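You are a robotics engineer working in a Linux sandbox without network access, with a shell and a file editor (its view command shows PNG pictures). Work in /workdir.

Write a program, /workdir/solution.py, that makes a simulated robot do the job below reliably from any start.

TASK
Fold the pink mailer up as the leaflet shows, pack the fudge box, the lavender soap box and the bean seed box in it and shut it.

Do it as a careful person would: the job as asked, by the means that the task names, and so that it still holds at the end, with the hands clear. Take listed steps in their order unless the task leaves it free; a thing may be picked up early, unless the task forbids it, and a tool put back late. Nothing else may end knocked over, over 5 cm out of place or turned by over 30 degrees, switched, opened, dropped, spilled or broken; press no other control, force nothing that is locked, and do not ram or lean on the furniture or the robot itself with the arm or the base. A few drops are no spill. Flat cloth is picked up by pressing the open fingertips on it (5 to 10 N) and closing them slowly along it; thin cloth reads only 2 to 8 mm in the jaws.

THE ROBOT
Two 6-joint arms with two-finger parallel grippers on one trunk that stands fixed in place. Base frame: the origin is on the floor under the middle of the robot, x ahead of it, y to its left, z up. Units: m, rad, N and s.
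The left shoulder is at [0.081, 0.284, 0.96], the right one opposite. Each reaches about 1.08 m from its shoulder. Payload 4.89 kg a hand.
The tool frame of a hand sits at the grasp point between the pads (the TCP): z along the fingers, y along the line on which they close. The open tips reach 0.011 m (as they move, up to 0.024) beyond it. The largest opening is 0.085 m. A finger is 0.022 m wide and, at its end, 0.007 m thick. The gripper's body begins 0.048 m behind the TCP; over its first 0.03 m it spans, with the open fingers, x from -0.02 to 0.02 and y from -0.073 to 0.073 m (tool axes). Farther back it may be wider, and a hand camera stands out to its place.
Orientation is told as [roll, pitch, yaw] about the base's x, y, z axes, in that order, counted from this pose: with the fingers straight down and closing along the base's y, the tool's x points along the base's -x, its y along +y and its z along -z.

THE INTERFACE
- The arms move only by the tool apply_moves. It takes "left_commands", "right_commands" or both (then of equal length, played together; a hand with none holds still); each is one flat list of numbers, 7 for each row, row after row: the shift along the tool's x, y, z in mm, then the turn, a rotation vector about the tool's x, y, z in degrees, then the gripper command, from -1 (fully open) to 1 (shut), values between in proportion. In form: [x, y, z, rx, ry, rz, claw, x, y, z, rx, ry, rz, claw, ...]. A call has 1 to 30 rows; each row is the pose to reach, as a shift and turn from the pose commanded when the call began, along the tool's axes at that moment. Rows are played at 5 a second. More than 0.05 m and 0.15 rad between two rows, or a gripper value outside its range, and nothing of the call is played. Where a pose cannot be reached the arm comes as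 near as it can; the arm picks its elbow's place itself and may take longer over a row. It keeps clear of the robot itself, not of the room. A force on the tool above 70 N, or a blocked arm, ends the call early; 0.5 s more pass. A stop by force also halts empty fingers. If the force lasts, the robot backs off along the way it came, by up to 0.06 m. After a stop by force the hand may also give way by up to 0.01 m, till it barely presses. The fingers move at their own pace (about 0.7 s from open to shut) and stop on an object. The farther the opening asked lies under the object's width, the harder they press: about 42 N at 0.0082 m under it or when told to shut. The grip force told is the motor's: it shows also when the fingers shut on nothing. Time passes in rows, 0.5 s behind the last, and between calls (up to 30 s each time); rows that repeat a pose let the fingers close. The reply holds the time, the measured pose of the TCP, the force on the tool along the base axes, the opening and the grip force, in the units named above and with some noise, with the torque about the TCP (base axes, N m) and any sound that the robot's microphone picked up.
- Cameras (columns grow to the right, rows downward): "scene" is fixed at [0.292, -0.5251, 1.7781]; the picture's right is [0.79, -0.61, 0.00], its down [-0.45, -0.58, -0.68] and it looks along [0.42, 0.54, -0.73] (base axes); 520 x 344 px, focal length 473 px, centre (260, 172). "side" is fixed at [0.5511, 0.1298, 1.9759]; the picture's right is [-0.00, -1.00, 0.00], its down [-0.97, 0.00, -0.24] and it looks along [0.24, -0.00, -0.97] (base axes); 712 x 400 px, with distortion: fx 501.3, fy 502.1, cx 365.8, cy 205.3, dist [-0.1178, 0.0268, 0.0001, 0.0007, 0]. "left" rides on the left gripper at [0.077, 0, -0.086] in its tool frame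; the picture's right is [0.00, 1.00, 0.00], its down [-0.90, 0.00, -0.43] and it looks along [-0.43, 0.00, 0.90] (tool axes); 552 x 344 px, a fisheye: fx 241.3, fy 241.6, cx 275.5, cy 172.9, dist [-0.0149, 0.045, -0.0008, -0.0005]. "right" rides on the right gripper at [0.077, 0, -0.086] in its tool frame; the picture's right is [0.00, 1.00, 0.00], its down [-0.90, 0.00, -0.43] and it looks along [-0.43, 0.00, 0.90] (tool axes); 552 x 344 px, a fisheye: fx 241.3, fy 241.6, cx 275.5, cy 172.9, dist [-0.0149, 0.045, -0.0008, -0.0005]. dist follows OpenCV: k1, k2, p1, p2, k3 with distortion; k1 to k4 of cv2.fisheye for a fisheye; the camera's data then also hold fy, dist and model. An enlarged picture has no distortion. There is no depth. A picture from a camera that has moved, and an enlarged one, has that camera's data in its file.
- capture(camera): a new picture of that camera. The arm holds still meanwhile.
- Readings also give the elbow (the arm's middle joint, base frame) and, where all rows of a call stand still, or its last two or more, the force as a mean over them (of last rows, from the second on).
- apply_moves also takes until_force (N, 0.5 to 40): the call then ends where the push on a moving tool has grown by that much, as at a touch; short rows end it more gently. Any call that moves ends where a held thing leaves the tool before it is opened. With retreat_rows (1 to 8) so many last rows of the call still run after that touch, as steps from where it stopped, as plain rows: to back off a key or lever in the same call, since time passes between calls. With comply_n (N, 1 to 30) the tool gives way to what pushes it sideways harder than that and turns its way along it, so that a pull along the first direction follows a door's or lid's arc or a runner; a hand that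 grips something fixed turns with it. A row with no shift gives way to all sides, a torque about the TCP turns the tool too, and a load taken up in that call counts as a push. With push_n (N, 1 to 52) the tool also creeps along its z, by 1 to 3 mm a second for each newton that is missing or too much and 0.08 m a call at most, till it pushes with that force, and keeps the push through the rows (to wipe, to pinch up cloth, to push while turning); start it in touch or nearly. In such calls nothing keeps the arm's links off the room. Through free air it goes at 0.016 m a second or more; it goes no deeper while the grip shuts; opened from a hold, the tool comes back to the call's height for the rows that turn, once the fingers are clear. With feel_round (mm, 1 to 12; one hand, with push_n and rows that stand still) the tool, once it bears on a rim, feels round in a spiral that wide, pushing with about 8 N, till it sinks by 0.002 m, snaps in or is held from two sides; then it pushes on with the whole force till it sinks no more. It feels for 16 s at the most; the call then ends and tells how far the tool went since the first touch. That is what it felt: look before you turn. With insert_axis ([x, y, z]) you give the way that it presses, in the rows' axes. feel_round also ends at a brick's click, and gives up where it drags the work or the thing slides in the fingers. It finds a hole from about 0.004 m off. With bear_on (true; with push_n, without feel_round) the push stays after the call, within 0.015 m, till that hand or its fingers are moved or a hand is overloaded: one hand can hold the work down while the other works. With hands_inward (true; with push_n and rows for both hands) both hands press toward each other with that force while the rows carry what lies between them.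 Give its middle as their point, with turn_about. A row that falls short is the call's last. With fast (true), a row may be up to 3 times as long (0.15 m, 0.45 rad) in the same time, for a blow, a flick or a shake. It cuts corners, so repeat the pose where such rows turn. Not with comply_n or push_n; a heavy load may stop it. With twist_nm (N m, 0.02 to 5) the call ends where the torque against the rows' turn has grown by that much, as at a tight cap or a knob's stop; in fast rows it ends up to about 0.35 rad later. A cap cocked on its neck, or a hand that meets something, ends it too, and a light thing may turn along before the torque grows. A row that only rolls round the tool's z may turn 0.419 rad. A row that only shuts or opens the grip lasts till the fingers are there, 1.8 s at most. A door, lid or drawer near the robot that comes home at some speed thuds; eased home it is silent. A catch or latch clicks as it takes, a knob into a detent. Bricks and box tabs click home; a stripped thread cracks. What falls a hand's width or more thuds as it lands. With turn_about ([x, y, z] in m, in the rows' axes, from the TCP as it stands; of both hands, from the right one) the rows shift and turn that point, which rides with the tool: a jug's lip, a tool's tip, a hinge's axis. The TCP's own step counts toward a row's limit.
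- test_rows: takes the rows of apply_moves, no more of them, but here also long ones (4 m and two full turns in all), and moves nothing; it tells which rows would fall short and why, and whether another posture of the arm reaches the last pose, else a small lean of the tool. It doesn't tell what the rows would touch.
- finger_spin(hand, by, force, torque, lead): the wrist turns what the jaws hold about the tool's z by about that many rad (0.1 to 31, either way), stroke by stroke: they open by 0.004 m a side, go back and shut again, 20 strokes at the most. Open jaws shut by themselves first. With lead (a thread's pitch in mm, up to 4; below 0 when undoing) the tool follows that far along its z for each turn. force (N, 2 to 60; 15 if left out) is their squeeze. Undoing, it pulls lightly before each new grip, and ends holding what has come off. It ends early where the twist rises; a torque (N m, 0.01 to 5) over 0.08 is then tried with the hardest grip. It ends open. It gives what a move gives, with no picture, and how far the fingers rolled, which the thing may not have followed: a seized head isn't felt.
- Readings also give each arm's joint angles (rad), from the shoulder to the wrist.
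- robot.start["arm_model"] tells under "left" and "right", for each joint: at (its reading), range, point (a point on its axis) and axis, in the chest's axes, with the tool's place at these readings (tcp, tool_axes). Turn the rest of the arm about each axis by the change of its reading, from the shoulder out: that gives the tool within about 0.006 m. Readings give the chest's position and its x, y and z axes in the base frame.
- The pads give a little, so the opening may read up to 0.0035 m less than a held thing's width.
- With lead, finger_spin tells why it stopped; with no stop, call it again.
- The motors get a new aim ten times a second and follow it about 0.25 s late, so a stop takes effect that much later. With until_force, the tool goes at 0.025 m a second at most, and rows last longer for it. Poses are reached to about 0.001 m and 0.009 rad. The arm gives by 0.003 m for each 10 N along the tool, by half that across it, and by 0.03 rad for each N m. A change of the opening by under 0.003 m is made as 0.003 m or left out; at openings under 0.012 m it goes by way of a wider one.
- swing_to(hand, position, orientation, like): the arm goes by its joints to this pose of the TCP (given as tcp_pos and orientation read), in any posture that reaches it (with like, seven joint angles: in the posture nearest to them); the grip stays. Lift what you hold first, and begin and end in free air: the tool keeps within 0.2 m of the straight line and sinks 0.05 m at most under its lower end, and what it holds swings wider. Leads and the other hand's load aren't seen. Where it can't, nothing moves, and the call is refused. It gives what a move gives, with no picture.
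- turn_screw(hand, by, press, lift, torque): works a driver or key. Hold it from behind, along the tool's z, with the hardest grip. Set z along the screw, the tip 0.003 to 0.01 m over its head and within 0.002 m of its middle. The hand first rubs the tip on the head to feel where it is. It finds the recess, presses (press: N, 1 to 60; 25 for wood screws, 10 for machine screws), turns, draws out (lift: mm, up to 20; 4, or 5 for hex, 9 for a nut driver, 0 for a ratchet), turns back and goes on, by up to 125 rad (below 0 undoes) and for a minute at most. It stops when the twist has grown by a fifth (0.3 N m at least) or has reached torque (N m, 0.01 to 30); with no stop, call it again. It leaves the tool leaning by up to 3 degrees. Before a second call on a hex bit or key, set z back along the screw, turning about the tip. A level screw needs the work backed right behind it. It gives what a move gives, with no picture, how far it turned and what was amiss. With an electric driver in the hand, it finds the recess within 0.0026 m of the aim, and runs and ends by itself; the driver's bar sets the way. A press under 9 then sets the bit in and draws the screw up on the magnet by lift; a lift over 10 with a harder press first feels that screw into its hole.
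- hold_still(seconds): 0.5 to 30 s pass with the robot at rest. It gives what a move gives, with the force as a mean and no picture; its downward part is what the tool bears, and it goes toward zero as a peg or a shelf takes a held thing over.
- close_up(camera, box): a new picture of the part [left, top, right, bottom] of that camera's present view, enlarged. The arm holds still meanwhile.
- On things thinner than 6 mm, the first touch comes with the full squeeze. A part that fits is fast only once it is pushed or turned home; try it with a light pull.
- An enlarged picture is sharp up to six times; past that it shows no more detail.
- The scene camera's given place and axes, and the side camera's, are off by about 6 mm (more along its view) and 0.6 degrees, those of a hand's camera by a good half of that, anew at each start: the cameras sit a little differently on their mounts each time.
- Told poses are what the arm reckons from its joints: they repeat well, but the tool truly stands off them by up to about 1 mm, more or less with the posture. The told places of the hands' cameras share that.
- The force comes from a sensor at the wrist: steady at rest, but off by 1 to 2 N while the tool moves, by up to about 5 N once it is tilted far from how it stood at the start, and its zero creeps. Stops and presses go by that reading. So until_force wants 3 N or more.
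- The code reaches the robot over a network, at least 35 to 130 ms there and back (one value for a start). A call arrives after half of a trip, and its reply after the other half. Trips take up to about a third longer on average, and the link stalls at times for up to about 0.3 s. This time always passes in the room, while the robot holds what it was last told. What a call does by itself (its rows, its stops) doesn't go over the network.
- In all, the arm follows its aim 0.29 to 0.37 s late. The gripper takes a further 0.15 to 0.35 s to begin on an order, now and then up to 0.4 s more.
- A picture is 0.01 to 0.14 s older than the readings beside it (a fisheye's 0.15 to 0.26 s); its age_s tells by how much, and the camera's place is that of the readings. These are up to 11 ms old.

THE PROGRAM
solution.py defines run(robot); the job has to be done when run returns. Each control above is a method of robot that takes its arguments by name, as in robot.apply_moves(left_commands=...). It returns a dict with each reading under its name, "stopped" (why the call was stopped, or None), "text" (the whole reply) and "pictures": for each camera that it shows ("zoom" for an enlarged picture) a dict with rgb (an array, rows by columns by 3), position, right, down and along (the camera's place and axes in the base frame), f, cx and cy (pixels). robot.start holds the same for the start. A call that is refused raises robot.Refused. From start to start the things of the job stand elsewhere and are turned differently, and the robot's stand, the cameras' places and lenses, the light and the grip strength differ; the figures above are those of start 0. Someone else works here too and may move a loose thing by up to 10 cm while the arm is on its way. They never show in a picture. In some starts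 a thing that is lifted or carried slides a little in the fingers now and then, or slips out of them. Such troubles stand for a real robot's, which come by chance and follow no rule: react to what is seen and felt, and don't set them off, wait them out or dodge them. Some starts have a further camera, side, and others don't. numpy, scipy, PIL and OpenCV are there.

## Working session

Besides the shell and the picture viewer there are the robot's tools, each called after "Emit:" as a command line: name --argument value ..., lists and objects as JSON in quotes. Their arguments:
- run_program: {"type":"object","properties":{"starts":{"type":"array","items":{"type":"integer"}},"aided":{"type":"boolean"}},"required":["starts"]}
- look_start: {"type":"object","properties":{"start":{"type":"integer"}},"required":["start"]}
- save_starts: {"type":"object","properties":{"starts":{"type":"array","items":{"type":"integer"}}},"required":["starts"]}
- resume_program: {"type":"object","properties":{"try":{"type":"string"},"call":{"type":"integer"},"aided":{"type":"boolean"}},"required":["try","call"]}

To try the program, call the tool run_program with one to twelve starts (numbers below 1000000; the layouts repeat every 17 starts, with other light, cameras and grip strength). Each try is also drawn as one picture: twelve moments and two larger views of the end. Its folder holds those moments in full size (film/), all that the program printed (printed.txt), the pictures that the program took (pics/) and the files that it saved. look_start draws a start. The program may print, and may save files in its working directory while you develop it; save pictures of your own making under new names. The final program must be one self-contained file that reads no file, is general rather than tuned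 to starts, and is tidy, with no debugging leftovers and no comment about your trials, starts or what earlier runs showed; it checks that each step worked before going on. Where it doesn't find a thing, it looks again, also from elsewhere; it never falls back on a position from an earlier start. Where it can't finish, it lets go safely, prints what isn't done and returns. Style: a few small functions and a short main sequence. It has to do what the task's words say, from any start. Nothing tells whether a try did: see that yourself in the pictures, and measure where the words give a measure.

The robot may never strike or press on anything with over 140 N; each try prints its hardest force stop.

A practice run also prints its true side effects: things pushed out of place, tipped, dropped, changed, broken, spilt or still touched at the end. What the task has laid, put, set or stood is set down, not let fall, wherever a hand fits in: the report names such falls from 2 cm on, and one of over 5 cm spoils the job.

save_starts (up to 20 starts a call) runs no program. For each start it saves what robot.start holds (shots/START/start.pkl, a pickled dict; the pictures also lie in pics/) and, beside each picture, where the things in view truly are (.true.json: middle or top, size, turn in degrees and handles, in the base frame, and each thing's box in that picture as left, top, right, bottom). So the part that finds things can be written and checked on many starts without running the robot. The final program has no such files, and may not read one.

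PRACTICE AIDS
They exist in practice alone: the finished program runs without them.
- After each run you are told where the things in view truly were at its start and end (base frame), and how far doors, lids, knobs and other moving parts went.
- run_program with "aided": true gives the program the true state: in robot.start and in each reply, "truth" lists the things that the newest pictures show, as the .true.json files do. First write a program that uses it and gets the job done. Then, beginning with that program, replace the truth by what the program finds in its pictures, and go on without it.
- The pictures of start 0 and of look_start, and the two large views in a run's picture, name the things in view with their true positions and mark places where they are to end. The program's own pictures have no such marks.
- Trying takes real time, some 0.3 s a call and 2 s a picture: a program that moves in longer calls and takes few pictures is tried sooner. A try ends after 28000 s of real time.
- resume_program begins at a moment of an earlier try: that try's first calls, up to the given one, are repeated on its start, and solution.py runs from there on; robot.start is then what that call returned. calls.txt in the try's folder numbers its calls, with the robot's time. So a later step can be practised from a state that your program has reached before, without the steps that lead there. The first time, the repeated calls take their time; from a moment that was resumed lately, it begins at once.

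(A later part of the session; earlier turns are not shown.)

View /workdir/my/m.png

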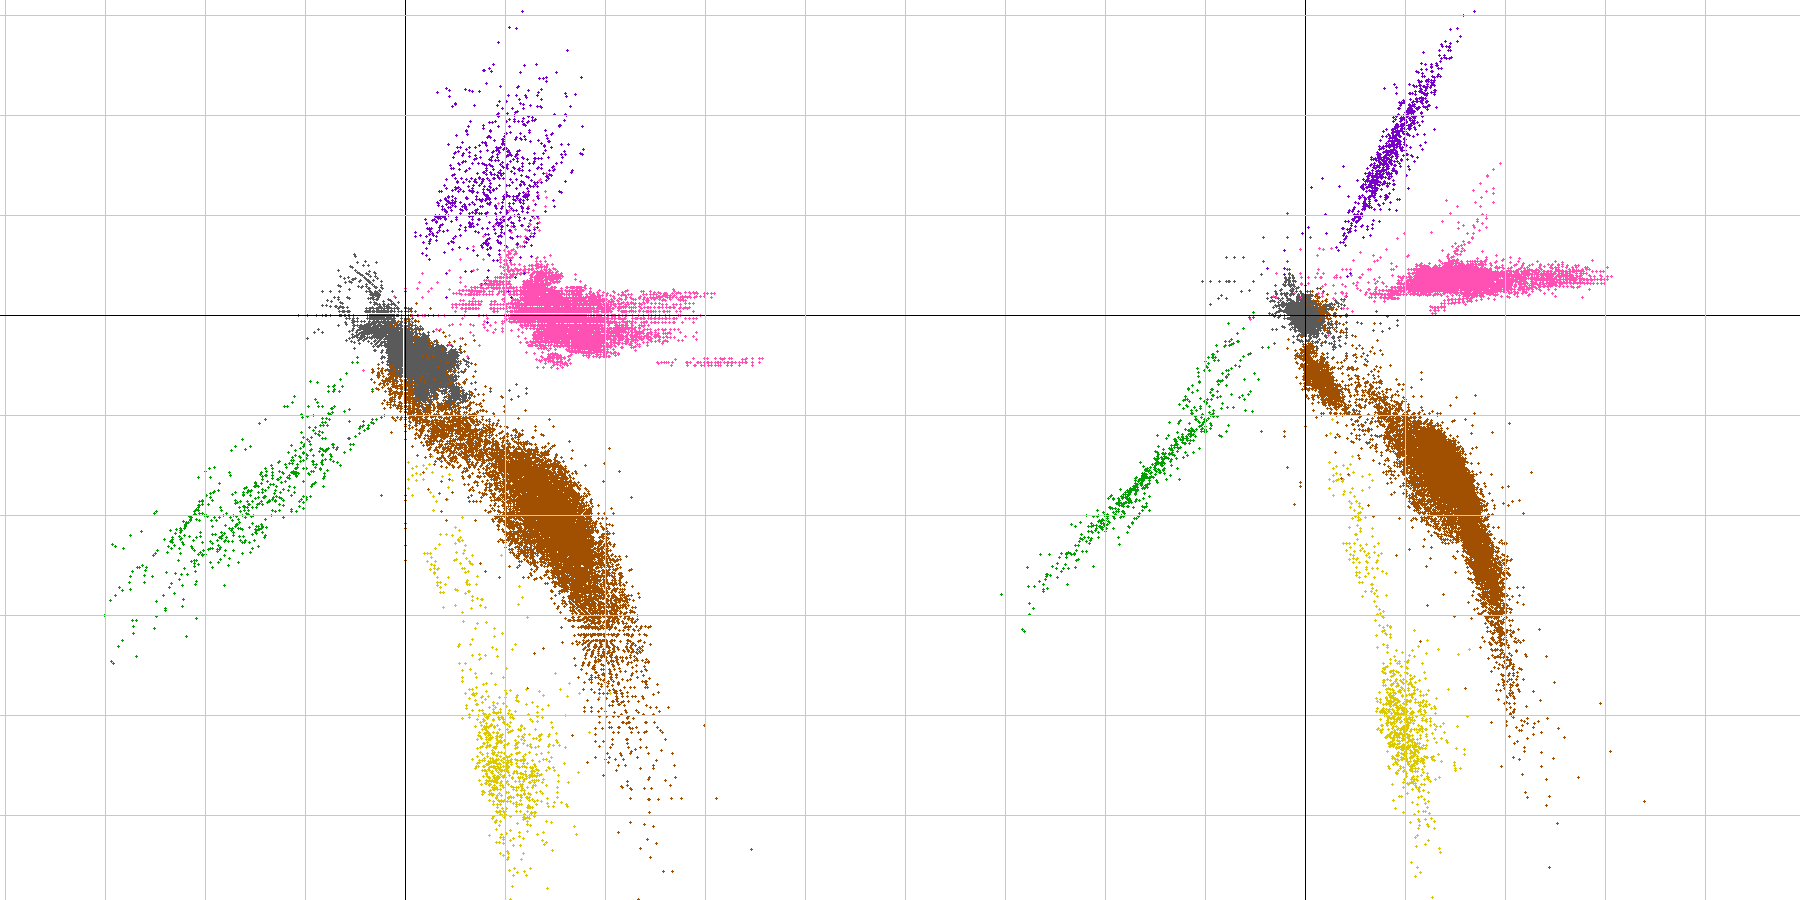

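```bash
cd /workdir; ls; ls dev; cat dev/lib0.py; cat dev/c1.py
```

```text
__pycache__
dev
my
pics
runs
shots
solution.py
start0
c1.py
c2.py
c3.py
cam.py
e1.py
e10.py
e11.py
e12.py
e13.py
e14.py
e15.py
e16.py
e17.py
e18.py
e19.py
e2.py
e3.py
e4.py
e5.py
e6.py
e7.py
e8.py
e9.py
last
lg
lib0.py
loc.py
mk
mont
sim.py
import json, re, time
import numpy as np
from scipy.spatial.transform import Rotation as Rot, Slerp
np.set_printoptions(precision=1, suppress=True, linewidth=200)
LOG = open('log.txt','w')
def print(*a):
    LOG.write(' '.join(map(str,a))+'\n'); LOG.flush()
T0 = time.time()
DOWN = np.diag([-1.0, 1.0, -1.0])
TIP = 24.0

def unit(v):
    v = np.asarray(v, float); return v / np.linalg.norm(v)
def rotm(axis, deg):
    return Rot.from_rotvec(unit(axis) * np.radians(deg)).as_matrix()
def frame(z, cam):
    z = unit(z); x = np.asarray(cam, float); x = unit(x - z * (x @ z))
    return np.column_stack([x, np.cross(z, x), z])

class Rig:
    dec = 0
    def __init__(s, robot):
        s.robot = robot; s.last = robot.start; s.cmd = {}; s.grip = {}; s.n = 0
        for h in ("left", "right"):
            s.cmd[h] = s.meas(h); s.grip[h] = float(np.clip(1 - 2 * s.last[h + "_opening"] / 0.085, -1, 1))
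        s.pics = dict(robot.start.get('pictures') or {}); s.O = np.zeros(3); s.B = np.eye(3)
    def meas(s, h):
        return np.array(s.last[h + "_tcp_pos"]) * 1000, Rot.from_euler("xyz", s.last[h + "_orientation"]).as_matrix() @ DOWN
    def set_box(s, xyz, yaw):
        s.O = np.array(xyz, float); s.B = rotm([0, 0, 1], yaw)
    def box_truth(s):
        m = [t for t in s.last["truth"] if t["name"] == "pink mailer"][0]
        s.set_box([m["centre"][0] * 1000, m["centre"][1] * 1000, 740], m["yaw"])
    def W(s, p, R, tip=TIP):
        R = s.B @ R
        return s.O + s.B @ np.asarray(p, float) - R[:, 2] * tip, R
    def L(s, pose, tip=TIP):
        p, R = pose
        return s.B.T @ (p + R[:, 2] * tip - s.O), s.B.T @ R
    def rows(s, h, way, step, turn):
        p, R = s.cmd[h]; g = s.grip[h]; out = []
        for w in way:
            p2, R2 = w[0], w[1]; g2 = w[2] if len(w) > 2 else g
            rv = Rot.from_matrix(R.T @ R2).as_rotvec()
            n = max(1, int(np.ceil(max(np.linalg.norm(p2 - p) / step, np.degrees(np.linalg.norm(rv)) / turn) - 1e-6)))
            for k in range(1, n + 1):
                out.append((p + (p2 - p) * k / n, R @ Rot.from_rotvec(rv * k / n).as_matrix(), g + (g2 - g) * k / n))
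            p, R, g = p2, R2, g2
        return out
    def move(s, left=None, right=None, step=40, turn=8, tag="", **kw):
        for h in s.cmd:
            if np.linalg.norm(s.last[h + "_contact_force"]) < 2.5 and np.linalg.norm(s.meas(h)[0] - s.cmd[h][0]) > 1.8: s.cmd[h] = (s.meas(h)[0], s.cmd[h][1])
        plan = {h: s.rows(h, w, step, turn) for h, w in (("left", left), ("right", right)) if w}
        n = max(map(len, plan.values()))
        for h in plan: plan[h] += [plan[h][-1]] * (n - len(plan[h]))
        i = 0
        while i < n:
            args = {}
            for h, rows in plan.items():
                p0, R0 = s.cmd[h]; flat = []
                for p, R, g in rows[i:i + 30]:
                    flat += [*(R0.T @ (p - p0)), *np.degrees(Rot.from_matrix(R0.T @ R).as_rotvec()), g]
                args[h + "_commands"] = [float(x) for x in flat]
            before = dict(s.cmd)
            s.last = s.robot.apply_moves(**args, **kw); s.n += 1
            why = s.last["stopped"]
            extra = [l for l in s.last["text"].split("\n") if not re.match(r"time|chest|(left|right)[_ ](tcp|ori|cont|torq|open|fing|joint|elbow)", l) and l.strip()]
            if extra: print("   text:", extra)
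            for h, rows in plan.items():
                p, R, g = rows[i:i + 30][-1]; s.cmd[h] = (p, R); s.grip[h] = g
            if why:
                m = re.search(r"row (\d+)", why); k = int(m.group(1)) if m else 1
                for h, rows in plan.items():
                    pm, Rm = s.meas(h); s.cmd[h] = (pm, Rm); s.grip[h] = rows[i + k - 1][2]
                    if m and "row's line" in why:
                        pts = [before[h]] + rows[i:i + 30]
                        a, b = pts[k - 1][0], pts[k][0]; d = b - a
                        s.cmd[h] = (a + (pm - a) @ d / max(d @ d, 1e-9) * d, pts[k][1])
                if "left the tool" not in why: break
                i += k - 1
                for h, rows in plan.items(): rows.insert(i, rows[i])
                i += 1; n += 1
                continue
            i += 30
            if "push_n" in kw:
                for h in plan: s.cmd[h] = s.meas(h)
            for h in plan:
                e = np.linalg.norm(s.meas(h)[0] - s.cmd[h][0]); ea = np.degrees(Rot.from_matrix(s.meas(h)[1].T @ s.cmd[h][1]).magnitude())
                if e > 9 + 0.6 * np.linalg.norm(s.last[h + "_contact_force"]) or ea > 12:
                    s.log(tag, list(plan)); print(s.last["text"][-300:]); raise Stop("fell short")
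        s.log(tag, list(plan))
        return s.last
    def test(s, **poses):
        args = {}
        for h, way in poses.items():
            p0, R0 = s.cmd[h]
            args[h + "_commands"] = [float(x) for p, R, g in way for x in [*(R0.T @ (p - p0)), *np.degrees(Rot.from_matrix(R0.T @ R).as_rotvec()), g]]
        s.n += 1
        return s.robot.test_rows(**args)
    def log(s, tag, hands=("left", "right")):
        r = s.last; t = f"#{s.n} {tag} t={r['time']:.0f}/{time.time()-T0:.0f}"
        for h in hands:
            p, R = s.L(s.meas(h)); e = s.B.T @ (s.meas(h)[0] - s.cmd[h][0])
            t += f" | {h[0]} {p} e{e} F{s.B.T @ np.array(r[h + '_contact_force'])}" + (f" op{r[h + '_opening'] * 1000:.1f}" + (f" ff{r[h + '_finger_force']:.0f}" if r[h + '_finger_force'] > 2 else '') if r[h + '_opening'] > 0.0003 else "")
        if r["stopped"]: t += " STOP " + str(r["stopped"])[11:80]
        snd = [l for l in r["text"].split("\n") if re.search("sound|click|thud|heard|crack", l)]
        if snd: t += " SOUND " + " ".join(snd)[:120]
        if "truth" in r:
            T = r["truth"]; m = [x for x in T if x["name"] == "pink mailer"]
            t += " | "
            if m: t += f"box{s.B.T @ (np.array(m[0]['centre']) * 1000 - s.O)} yaw{m[0]['yaw']} tilt{m[0]['tilt']} "
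            t += " ".join("".join(w[0] for w in x["name"].split()[2:]).upper() + f"={x['now']:.{s.dec}f}" for x in T if "moves" in x and abs(x["now"]) > 0.5)
        print(t)
    def snap(s, cam, centre=None, half=150):
        if centre is None:
            r = s.robot.capture(camera=cam)
        else:
            if cam not in s.pics: s.pics[cam] = s.robot.capture(camera=cam)["pictures"][cam]
            c = s.pics[cam]
            q = s.O + s.B @ np.array(centre, float) - c["position"] * 1000; z = q @ c["along"]
            x, y, w = q @ c["right"] / z * c["f"] + c["cx"], q @ c["down"] / z * c["f"] + c["cy"], half / z * c["f"]
            H, Wd = c["rgb"].shape[:2]
            r = s.robot.close_up(camera=cam, box=[int(max(0, x - w)), int(max(0, y - w * .6)), int(min(Wd, x + w)), int(min(H, y + w * .6))])
        s.n += 1
        if "truth" in r: s.last = {**s.last, "truth": r["truth"]}
        return r
    def hold(s, t=1, tag="hold"):
        s.last = s.robot.hold_still(seconds=t); s.n += 1; s.log(tag)
    def ang(s, name):
        for x in s.last["truth"]:
            if "moves" in x and "".join(w[0] for w in x["name"].split()[2:]).upper() == name: return x["now"]
        return float("nan")

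class Stop(Exception): pass
def run(robot):
    try: main(robot)
    except Stop as e: print("STOPPED", e)
U, V, Z = np.eye(3)
EDGE = -35
def sc(a): return np.sin(np.radians(a)), np.cos(np.radians(a))
def reach(w): return -33 + np.sqrt(57.5 ** 2 - (w / 2 - 5.7) ** 2)
def HAND(s): return "right" if s > 0 else "left"
def at(g, p, R, w=0): return (*g.W(p, R, reach(w)), 1 - 2 * w / 85)
def go(g, s, way, **kw): return g.move(**{HAND(s): way}, **kw)
def lean(deg, toward, cam):
    """the body leans by deg toward a direction"""
    s, c = sc(deg); return frame(-s * np.array(toward, float) - c * Z, cam)
def flat(R, axis):
    x = np.cross(axis, R[:, 2]); return frame(R[:, 2], x * np.sign(x @ R[:, 0]))
UP = frame(-Z, -V)
def press(g, s, u, v, R=UP, w=85, high=90, depth=13):
    go(g, s, [at(g, [u, v, high], R, w), at(g, [u, v, 10], R, w)])
    go(g, s, [at(g, [u, v, 3 - depth], R, w)], step=6, tag="press")
def rise(g, s, dz=100):
    p, R = g.cmd[HAND(s)]; return (p + dz * Z, R)

FINGER = np.array([(x * a, y * b, -z) for z in np.arange(0, 70, 1.5) for a in (1, -1) for b in (1, -1) for x, y in
                   ([(11, 6.5), (8, np.interp(z, [0, 5.7], [6.5, 13.5]))] if z < 39 else [(19.5, 13.5), (13.5, np.interp(z, [39, 47, 88], [13.5, 29, 63]))])])
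def touch(g, R, spot, normal, out, margin, length=70):
    """the shut finger against a panel at spot, pushing along normal; the panel ends margin away along out"""
    P = FINGER[FINGER[:, 2] > -length] @ R.T
    return at(g, spot - normal * (1.4 + (P[P @ out < margin] @ normal).max()), R)

def back_wall(g):
    RH = lean(60, -V, -Z); RP = lean(50, U, Z)
    low = lambda v, z, w=85: at(g, np.array([0, v, z]) - 11 * RH[:, 0], RH, w)
    def push(b, rho=195):
        s, c = sc(b); n = -s * V + c * Z
        return at(g, np.array([62, 54, 1.4]) + rho * (c * V + s * Z) - n * (1.4 + 11 * abs(s) + 25 * max(c, 0) + 8 * max(-c, 0)), RP)
    g.move(left=[low(-100, 120), low(-100, 12)], right=[at(g, [150, 250, 120], RP), at(g, [150, 250, 12], RP)], tag="ready")
    go(g, -1, [low(-100, -12)], step=5, tag="seesaw")
    go(g, 1, [at(g, [62, 250, 12], RP)], step=25, tag="under")
    go(g, -1, [low(-100, 10), low(-60, 25), low(-12, 25)], step=12)
    go(g, -1, [low(-12, -11)], step=6, tag="hold")
    go(g, 1, [push(b) for b in range(15, 101, 10)], step=20, tag="bw95")
    go(g, 1, [push(b) for b in (105, 115, 125, 135)], step=15, tag="bw135")
    g.hold(3)
    RB = flat(lean(45, unit(1.2 * V + U), Z), U) @ rotm(Z, 135)
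    def crease(b):
        r = np.interp(b, [100, 152], [58, 50]); s, c = sc(b); out = c * V + s * Z
        return touch(g, RB, np.array([15, 54, 1.4]) + r * out, c * Z - s * V, out, 0, 20)
    go(g, 1, [push(b) for b in range(125, 70, -10)] + [push(60), at(g, [150, 190, 150], RP), at(g, [150, 170, 80], RB), at(g, [40, 140, 50], RB), crease(55)], tag="bw back")
    go(g, 1, [crease(b) for b in (70, 85, 100, 115, 130)], step=10, tag="bw130")
    go(g, 1, [crease(b) for b in (140, 152)], step=5, tag="bw150")
    g.hold(12)
    go(g, 1, [crease(b) for b in (135, 120, 105, 90, 70)] + [at(g, [200, 130, 130], RB)], step=20, tag="bw off")
    go(g, -1, [low(-12, 15), low(-60, 120)], tag="free")

def front_wall(g):
    R = flat(lean(50, unit(1.0 * U - V), -Z), U); RH = lean(12, -V, -V)
    def push(a, r=53):
        s, c = sc(a); out = s * Z - c * V
        return touch(g, R, np.array([25, -54, 1.4]) + r * out, s * V + c * Z, out, 62.3 - r, 60)
    g.move(left=[at(g, [-150, -60, 150], UP, 85), at(g, [0, 5, 120], RH, 85)], right=[at(g, [230, -60, 150], UP), at(g, [90, -135, 60], R), at(g, [40, -130, 10], R), at(g, [30, -128, -22], R)])
    go(g, -1, [at(g, [0, 28, 12], RH, 85)]); go(g, -1, [at(g, [0, 28, -11], RH, 85)], step=6, tag="press")
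    go(g, 1, [push(a) for a in (-8, 10, 30, 50, 70, 90, 110, 130)], step=8, tag="fw130")
    go(g, 1, [push(a) for a in (140, 152)], step=5, tag="fw150")
    g.hold(12)
    go(g, 1, [push(a) for a in (130, 110, 90, 70)] + [at(g, [150, -130, 90], R)], step=20, tag="fw back")

def ears(g, s, wall=85):
    RH = lean(12, -V, -V)
    go(g, -s, [at(g, [-s * 45, 5, 60], RH, 85), at(g, [-s * 45, 5, 12], RH, 85)]); go(g, -s, [at(g, [-s * 45, 5, -10], RH, 85)], step=6, tag="press")
    sw, cw = sc(wall)
    for t in (1, -1):
        def push(gam, d, r=13):
            R = lean(52, unit(s * U - V * np.interp(gam, [60, 150], [0, 0.5]) * (t > 0)), -V)
            sg, cg = sc(gam); rad = t * cw * V + sw * Z; nin = -t * sw * V + cw * Z
            e, o = s * cg * U + sg * nin, s * sg * U - cg * nin
            return at(g, np.array([94.8 * s, 54 * t, 1.4]) + r * rad + d * e + o * (1.4 + 11 * abs(cg) + 5 * abs(sg)), R)
        R = push(0, 30)[1]; R = g.B.T @ R
        go(g, s, [at(g, [s * 190, t * 100, 90], R), push(-30, 42)])
        go(g, s, [push(x, np.interp(x, [0, 70, 155], [41, 38, 38])) for x in list(range(0, 146, 20)) + [155]], step=10, tag=f"ear {s} {t}")
        g.hold(3)
        go(g, s, [push(x, d) for x, d in ((135, 39), (115, 40), (95, 41), (65, 42))] + [at(g, [s * 190, 0, 90], R)], step=20, tag="ear back")

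def nudge(g, s):
    go(g, s, [at(g, [s * 190, 130, 205], UP), at(g, [s * 50, 130, 205], UP), at(g, [s * 50, 90, 205], UP)])
    go(g, s, [at(g, [s * 50, 42, 205], UP)], step=15, tag="nudge bw")
    go(g, s, [at(g, [s * 50, 90, 205], UP), at(g, [s * 50, 100, 260], UP), at(g, [s * 50, -60, 260], UP), at(g, [s * 50, -90, 48], UP)], tag="between")
    go(g, s, [at(g, [s * 50, -63, 48], UP)], step=8, tag="nudge fw")
    go(g, s, [at(g, [s * 50, -80, 48], UP), at(g, [s * 70, -95, 100], UP)], step=20, tag="nudged")

def side(g, s):
    ve = g.edge - g.O[0]
    R = lean(50, unit(-V), -Z)
    def lift(a, r=105):
        sa, ca = sc(a); P = FINGER @ R.T; n = ca * Z - s * sa * U; tip = ve - 9
        return at(g, np.array([98.3 * s, tip, 1.4]) + r * (s * ca * U + sa * Z) - n * (1.4 + (P[P[:, 1] + tip > -51] @ n).max()), R)
    go(g, s, [at(g, [s * 203, -100, 90], R), at(g, [s * 203, -75, -5], R), at(g, [s * 203, -65, -30], R), lift(-4)])
    go(g, s, [lift(a) for a in (0, 10, 25, 40, 55, 70, 85)], step=12, tag="under side")
    go(g, s, [lift(a) for a in (65, 45, 25)] + [at(g, [s * 240, -90, 60], R)], step=25, tag="let go")
    def raise_(a, tilt):
        R = lean(tilt, s * U, -V); sa, ca = sc(a); out = s * ca * U + sa * Z
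        return touch(g, R, np.array([98.3 * s, 0, 1.4]) + 112 * out, ca * Z - s * sa * U, out, 17.5, 39)
    go(g, s, [at(g, [s * 260, 0, 50], lean(50, s * U, -V)), raise_(28, 50)], tag="side ready")
    go(g, s, [raise_(45, 47), raise_(55, 42), raise_(65, 33), raise_(78, 18), raise_(90, 0)], step=15, tag="side up")
    def roll(rel, w, b=45):
        sa, ca = sc(rel); h = np.array([98.3 * s, 0, 64.3]) + 7 * (-s * sc(rel / 2)[0] * U + sc(rel / 2)[1] * Z)
        c = h + b * (ca * Z - s * sa * U) + 1.4 * (s * ca * U + sa * Z)
        back = np.interp(rel, [0, 25, 35, 90, 100], [13.5, 13.5, 6.5, 6.5, 0])
        return at(g, c + s * (w / 2 + back) * U - np.interp(rel, [0, 25, 35], [6, 6, 0]) * Z, UP, w)
    go(g, s, [roll(r, 0) for r in (10, 25, 40)], step=8, tag="roll40")
    go(g, s, [roll(55, 25), roll(70, 50), roll(85, 60)], step=8, tag="roll85")
    go(g, s, [roll(100, 56), roll(115, 49), roll(130, 42)], step=5, tag="roll130")

def lock(g, s, z=9, rise_=3):
    go(g, s, [at(g, [s * (100.5 - w / 2), 0, h], UP, w) for w, h in ((38, 28), (35, 18), (31, z))], step=4, tag="low")
    go(g, s, [at(g, [s * (100 - w / 2), 0, z + rise_ * np.interp(w, [10, 22], [1, 0])], UP, w) for w in (26, 22, 18, 14, 10)], tag="close")
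    go(g, s, [at(g, [s * 94.8, 0, z + rise_], UP, w) for w in (6, 6, 6)], tag="pinch")
    go(g, s, [at(g, [s * 94.8, 0, z + rise_], UP, 18)] * 2, tag="open")
    go(g, s, [rise(g, s)], tag="off")
```

```bash
cd /workdir; cat dev/c2.py; cat dev/c3.py; cat dev/e17.py; cat dev/e18.py; cat dev/e19.py
```

```text
def ears(g, s, wall=85):
    RH = lean(12, -V, -V); u = -s * 28
    go(g, -s, [at(g, [u, 5, 90], RH, 70), at(g, [u, 5, 12], RH, 70)]); go(g, -s, [at(g, [u, 5, -10], RH, 70)], step=6, tag="press")
    sw, cw = sc(wall)
    for t in (1, -1):
        def push(gam, d, r=13):
            R = lean(52, unit(s * U - V * np.interp(gam, [60, 150], [0, 0.5]) * (t > 0)), -V)
            sg, cg = sc(gam); rad = t * cw * V + sw * Z; nin = -t * sw * V + cw * Z
            e, o = s * cg * U + sg * nin, s * sg * U - cg * nin
            return at(g, np.array([94.8 * s, 54 * t, 1.4]) + r * rad + d * e + o * (1.4 + 11 * abs(cg) + 5 * abs(sg)), R)
        R = push(0, 30)[1]; R = g.B.T @ R
        go(g, s, [at(g, [s * 190, t * 100, 90], R), push(-30, 42)])
        go(g, s, [push(x, np.interp(x, [0, 70, 155], [41, 38, 38])) for x in list(range(0, 146, 20)) + [155]], step=10, tag=f"ear {s} {t}")
        g.hold(3)
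        go(g, s, [push(x, d) for x, d in ((135, 39), (115, 40), (95, 41), (65, 42))] + [at(g, [s * 190, 0, 90], R)], step=20, tag="ear back")

def lock(g, s, z=9, rise_=3):
    go(g, s, [at(g, [s * (100.5 - w / 2), 0, h], UP, w) for w, h in ((38, 28), (35, 18), (31, z))], step=4, tag="low")
    go(g, s, [at(g, [s * (100 - w / 2), 0, z + rise_ * np.interp(w, [10, 22], [1, 0])], UP, w) for w in (26, 22, 18, 14, 10)], tag="close")
    go(g, s, [at(g, [s * 94.8, 0, z + rise_], UP, w) for w in (7, 7)], tag="pinch")
    for d in (8, 13, 18):
        go(g, s, [at(g, [s * 94.8, 0, z + rise_ - d], UP, 7)], step=2.5, tag=f"pull {d}")
    go(g, s, [at(g, [s * 94.8, 0, z + rise_ - 11], UP, 7)], step=4, tag=f"ease")

def nudge(g, s):
    R = lean(35, s * U, -V)
    go(g, s, [at(g, [s * 190, 60, 150], R), at(g, [s * 190, 130, 205], R), at(g, [s * 60, 130, 205], R), at(g, [s * 60, 90, 205], R)])
    go(g, s, [at(g, [s * 60, 36, 205], R)], step=15, tag="nudge bw")
    go(g, s, [at(g, [s * 60, 90, 205], R), at(g, [s * 190, 100, 205], R), at(g, [s * 190, -90, 100], R), at(g, [s * 80, -90, 48], R)], tag="between")
    go(g, s, [at(g, [s * 80, -61, 48], R)], step=8, tag="nudge fw")
    go(g, s, [at(g, [s * 80, -80, 48], R), at(g, [s * 150, -95, 80], R)], step=20, tag="nudged")

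def tray(g):
    go(g, -1, [rise(g, -1), at(g, [-190, -20, 150], UP)]); ears(g, -1); g.box_truth()
    g.move(right=[rise(g, 1), at(g, [200, -20, 150], UP)])
    ears(g, 1); g.box_truth()
    nudge(g, 1)
    go(g, 1, [at(g, [200, -60, 120], UP)])
    go(g, -1, [rise(g, -1)]); press(g, -1, -100, -8, w=70); g.box_truth()
    side(g, 1); lock(g, 1)
    go(g, -1, [rise(g, -1)]); g.box_truth()
    side(g, -1); lock(g, -1)
LID_V = 56.3
def one_finger(R, side):
    """points of the finger on the given side, from the middle of its pad's end"""
    P = FINGER @ R.T
    return np.vstack([P[P @ side > 0], np.outer([11, -11], R[:, 0])])

def hold_base(g, s, u=12):
    RH = lean(12, -V, -V)
    go(g, s, [at(g, [s * 150, -40, 130], RH, 62), at(g, [s * u, -25, 110], RH, 62), at(g, [s * u, -8, 12], RH, 62)]); go(g, s, [at(g, [s * u, -8, -10], RH, 62)], step=6, tag="press")
def free_base(g, s, u=12):
    RH = lean(12, -V, -V)
    go(g, s, [at(g, [s * u, -8, 12], RH, 62), at(g, [s * u, -25, 110], RH, 62), at(g, [s * 180, -40, 130], RH, 62)])

def wing(g, s, z=102, dwell=4):
    R = lean(55, s * U, -Z); P = one_finger(R, -V); P = P[P @ R[:, 2] > -25]
    def roll(a, w, r=32):
        sa, ca = sc(a); e, o = s * ca * U - sa * V, s * sa * U + ca * V
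        return at(g, np.array([86.8 * s, LID_V + 1.5, z]) + r * e + o * (1.4 + (-P @ o).max()) + V * w / 2, R, w)
    go(g, s, [at(g, [s * 210, 0, 150], R), at(g, [s * 210, 100, 130], R), roll(-25, 0)], tag="wing ready")
    go(g, s, [roll(a, w) for a, w in ((0, 0), (25, 10), (50, 30), (75, 50), (100, 60))], step=10, tag="wing100")
    go(g, s, [roll(a, w) for a, w in ((120, 55), (140, 40), (155, 25))], step=6, tag="wing155")
    go(g, s, [at(g, [s * 62, LID_V - 0.5, z], R, w) for w in (14, 8, 8)], step=6, tag="wing pinch")
    g.hold(dwell)
    go(g, s, [roll(a, w) for a, w in ((155, 25), (135, 45), (110, 60), (80, 60))] + [at(g, [s * 200, LID_V - 15, z + 60], R, 60)], step=15, tag="wing off")

def hold_rim(g, s):
    R = lean(28, s * U, s * U)
    go(g, s, [at(g, [s * 140, -8, 120], R, 55), at(g, [s * 100, -8, 75], R, 55)])
    go(g, s, [at(g, [s * 97.5, -8, 66 - 12], R, 55)], step=5, tag="rim held")
def free_rim(g, s):
    R = lean(28, s * U, s * U)
    go(g, s, [at(g, [s * 101, -8, 75], R, 55), at(g, [s * 170, -8, 130], R, 55)], step=20, tag="rim free")

def lid_corner(lam, u=0):
    return np.array([u, LID_V, 64.4]) + 104.5 * (sc(lam)[1] * Z - sc(lam)[0] * V)

def tuck(g, s, back=-52, dwell=5):
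    def hold(lam, tilt, w=0, r=26):
        R = lean(tilt, -V, s * U)
        return at(g, lid_corner(lam, s * 25) - r * R[:, 2], R, w)
    go(g, s, [hold(-2, 0, 60, 110), hold(-2, 0, 60, 30), hold(-2, 0, 30)], tag="tuck ready")
    go(g, s, [hold(-2, 0)] * 2, tag="tuck held")
    go(g, s, [hold(-2 + (back + 2) * k, 58 * k) for k in np.linspace(0.1, 1, 10)], step=10, turn=5, tag="tuck top")
    g.hold(dwell)
    go(g, s, [hold(back + (-25 - back) * k, 58 - 22 * k) for k in np.linspace(0.2, 1, 5)], step=10, turn=5, tag="tuck back")
    go(g, s, [hold(-25, 36, 40)] * 2 + [hold(-25, 36, 40, 90)], tag="tuck off")

def astride(g, s, lam, tau, a, b, away=0):
    """jaws astride the lid's front corner: one tip on the lid, a from the corner, the other on the tuck, b from it"""
    c = lid_corner(lam, s * 15); (sl, cl), (st, ct) = sc(lam), sc(lam + tau)
    A, Bq = c - a * (cl * Z - sl * V) + 1.4 * (cl * V + sl * Z), c + b * (ct * Z - st * V) + 1.4 * (ct * V + st * Z)
    R = frame(np.cross(A - Bq, U), s * U)
    return at(g, (A + Bq) / 2 - away * R[:, 2], R, np.linalg.norm(A - Bq))

def lid_up(g, s):
    R = lean(20, s * U, -V)
    def push(lam, r=80):
        sl, cl = sc(lam); out = cl * Z - sl * V
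        return touch(g, R, np.array([s * 15, LID_V, 64.4]) + r * out, -cl * V - sl * Z, out, 104.5 - r, 45)
    go(g, s, [at(g, [s * 170, 60, 200], R), at(g, [s * 170, 170, 140], R), push(-50)], tag="behind lid")
    go(g, s, [push(l) for l in range(-35, 71, 15)], step=14, tag="lid70")
    g.hold(2)
    go(g, s, [push(l) for l in (55, 40, 25)] + [at(g, [s * 15, 60, 200], R)], tag="lid back")

def shut(g, s):
    go(g, s, [astride(g, s, 36, 62, 45, 36, 45), astride(g, s, 36, 62, 45, 36)], step=20, tag="astride")
    go(g, s, [astride(g, s, l, t, 45, 36) for l, t in ((42, 75), (47, 98), (50, 119))], step=5, turn=5, tag="lid52")
    go(g, s, [astride(g, s, l, 119, 45, 36) for l in (55, 60, 64)], step=4, tag="lid66")
    R = astride(g, s, 66, 111, 45, 36)[1]; R = g.B.T @ R
    def tip(lam, tilt, w):
        R = lean(tilt, -V, s * U); sl, cl = sc(lam); y = R[:, 1] * np.sign(R[1, 1])
        return at(g, lid_corner(lam, s * 15) - 45 * (cl * Z - sl * V) + 1.4 * (cl * V + sl * Z) - y * w / 2, R, w)
    go(g, s, [tip(l, t, w) for l, t, w in ((67, 27, 68), (74, 14, 80), (82, 3, 80), (88, -3, 80))], step=4, turn=5, tag="lid88")
    go(g, s, [tip(92, -3, 80)], step=2, tag="lid92")
def main(robot):
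    g = Rig(robot); g.box_truth(); RN = UP
    O, B = g.O.copy(), g.B.copy()
    g.set_box([540, -300, 740], -90)
    go(g, 1, [at(g, [0, -40, 60], UP), at(g, [0, -40, -12], UP)])
    go(g, 1, [at(g, [0, 100, -12], UP)], step=4, until_force=4, tag="edge")
    g.edge = g.meas("right")[0][0] + 11; print("edge", g.edge)
    go(g, 1, [at(g, [0, -10, -12], UP), at(g, [0, -10, 100], UP)])
    g.O, g.B = O, B
    g.move(left=[at(g,[-195,70,60],RN),at(g,[-195,70,1],RN)], right=[at(g,[195,70,100],RN),at(g,[195,70,1],RN)], tag="above")
    g.set_box([g.edge + 28, O[1] + 10, 740], -90)
    g.move(left=[at(g,[-195,60.7,1],RN),at(g,[-195,66,1],RN)], right=[at(g,[195,60.7,1],RN),at(g,[195,66,1],RN)], step=12, tag="push")
    g.move(left=[at(g,[-195,66,120],RN)], right=[at(g,[195,66,120],RN)], tag="up")
    g.box_truth()
    back_wall(g); g.box_truth()
    front_wall(g); g.box_truth()
    tray(g); print(g.O, g.B[:,0])
def main(robot):
    g = Rig(robot); g.box_truth(); g.edge = 570; g.grip = {"left": 1-14/85, "right": 1-14/85}
    def both(dv, dz, gr=None): return {h: [(g.cmd[h][0] + g.B @ np.array([0, dv, dz])+0, g.cmd[h][1], gr if gr is not None else g.grip[h])] for h in ("left", "right")}
    g.move(**both(0, 5), tag="lift"); g.move(**both(85, 0), step=15, tag="in"); g.move(**both(0, -4), tag="down")
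    g.move(**both(0, 0, 0.5)); g.move(**both(0, 110), tag="free")
    g.move(left=[at(g,[-200,40,150],UP)], right=[at(g,[200,40,150],UP)])
    g.snap("scene"); g.box_truth()
    hold_base(g,1); wing(g,-1); free_base(g,1); hold_base(g,-1); wing(g,1); free_base(g,-1); g.snap("scene"); g.box_truth()
    hold_rim(g,-1); tuck(g,1); g.snap("scene"); g.box_truth(); print(g.O, g.B[:,0])
    lid_up(g,1); shut(g,1); go(g,1,[rise(g,1)],tag='lid free'); g.hold(5); free_rim(g,-1); g.hold(20)
def main(robot):
    g = Rig(robot); g.box_truth()
    c = g.O + g.B @ np.array([0, 35, 0]); g.set_box(c, -90)
    def P(v, z, a, w=85): return at(g, [0, v, z], rotm(Z, a) @ UP, w)
    go(g, -1, [P(0, 80, 0), P(0, 10, 0)], tag="above")
    go(g, -1, [P(0, 0, 0)], step=4, tag="light")
    go(g, -1, [P(-25, 0, 0)], step=5, tag="drag light")
    go(g, -1, [P(-25, 0, 30)], turn=5, tag="turn light")
    go(g, -1, [P(-25, -4, 30)], step=4, tag="firm")
    go(g, -1, [P(-55, -4, 30)], step=5, tag="drag firm")
    go(g, -1, [P(-55, -4, 75)], turn=5, tag="turn firm")
    go(g, -1, [P(-55, -4, 135)], turn=10, tag="turn fast")
    go(g, -1, [P(-55, 30, 135)], tag="up"); g.hold(1)
    if np.hypot(*(g.cmd["right"][0][:2] - c[:2])) > 0:
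        g.set_box([0, 0, 740], -90)
        g.move(left=[at(g, [-220, 640, 400], lean(6, -V, -V))], right=[at(g, [220, 640, 400], lean(6, -V, -V))]); g.snap("left"); g.snap("right")
```

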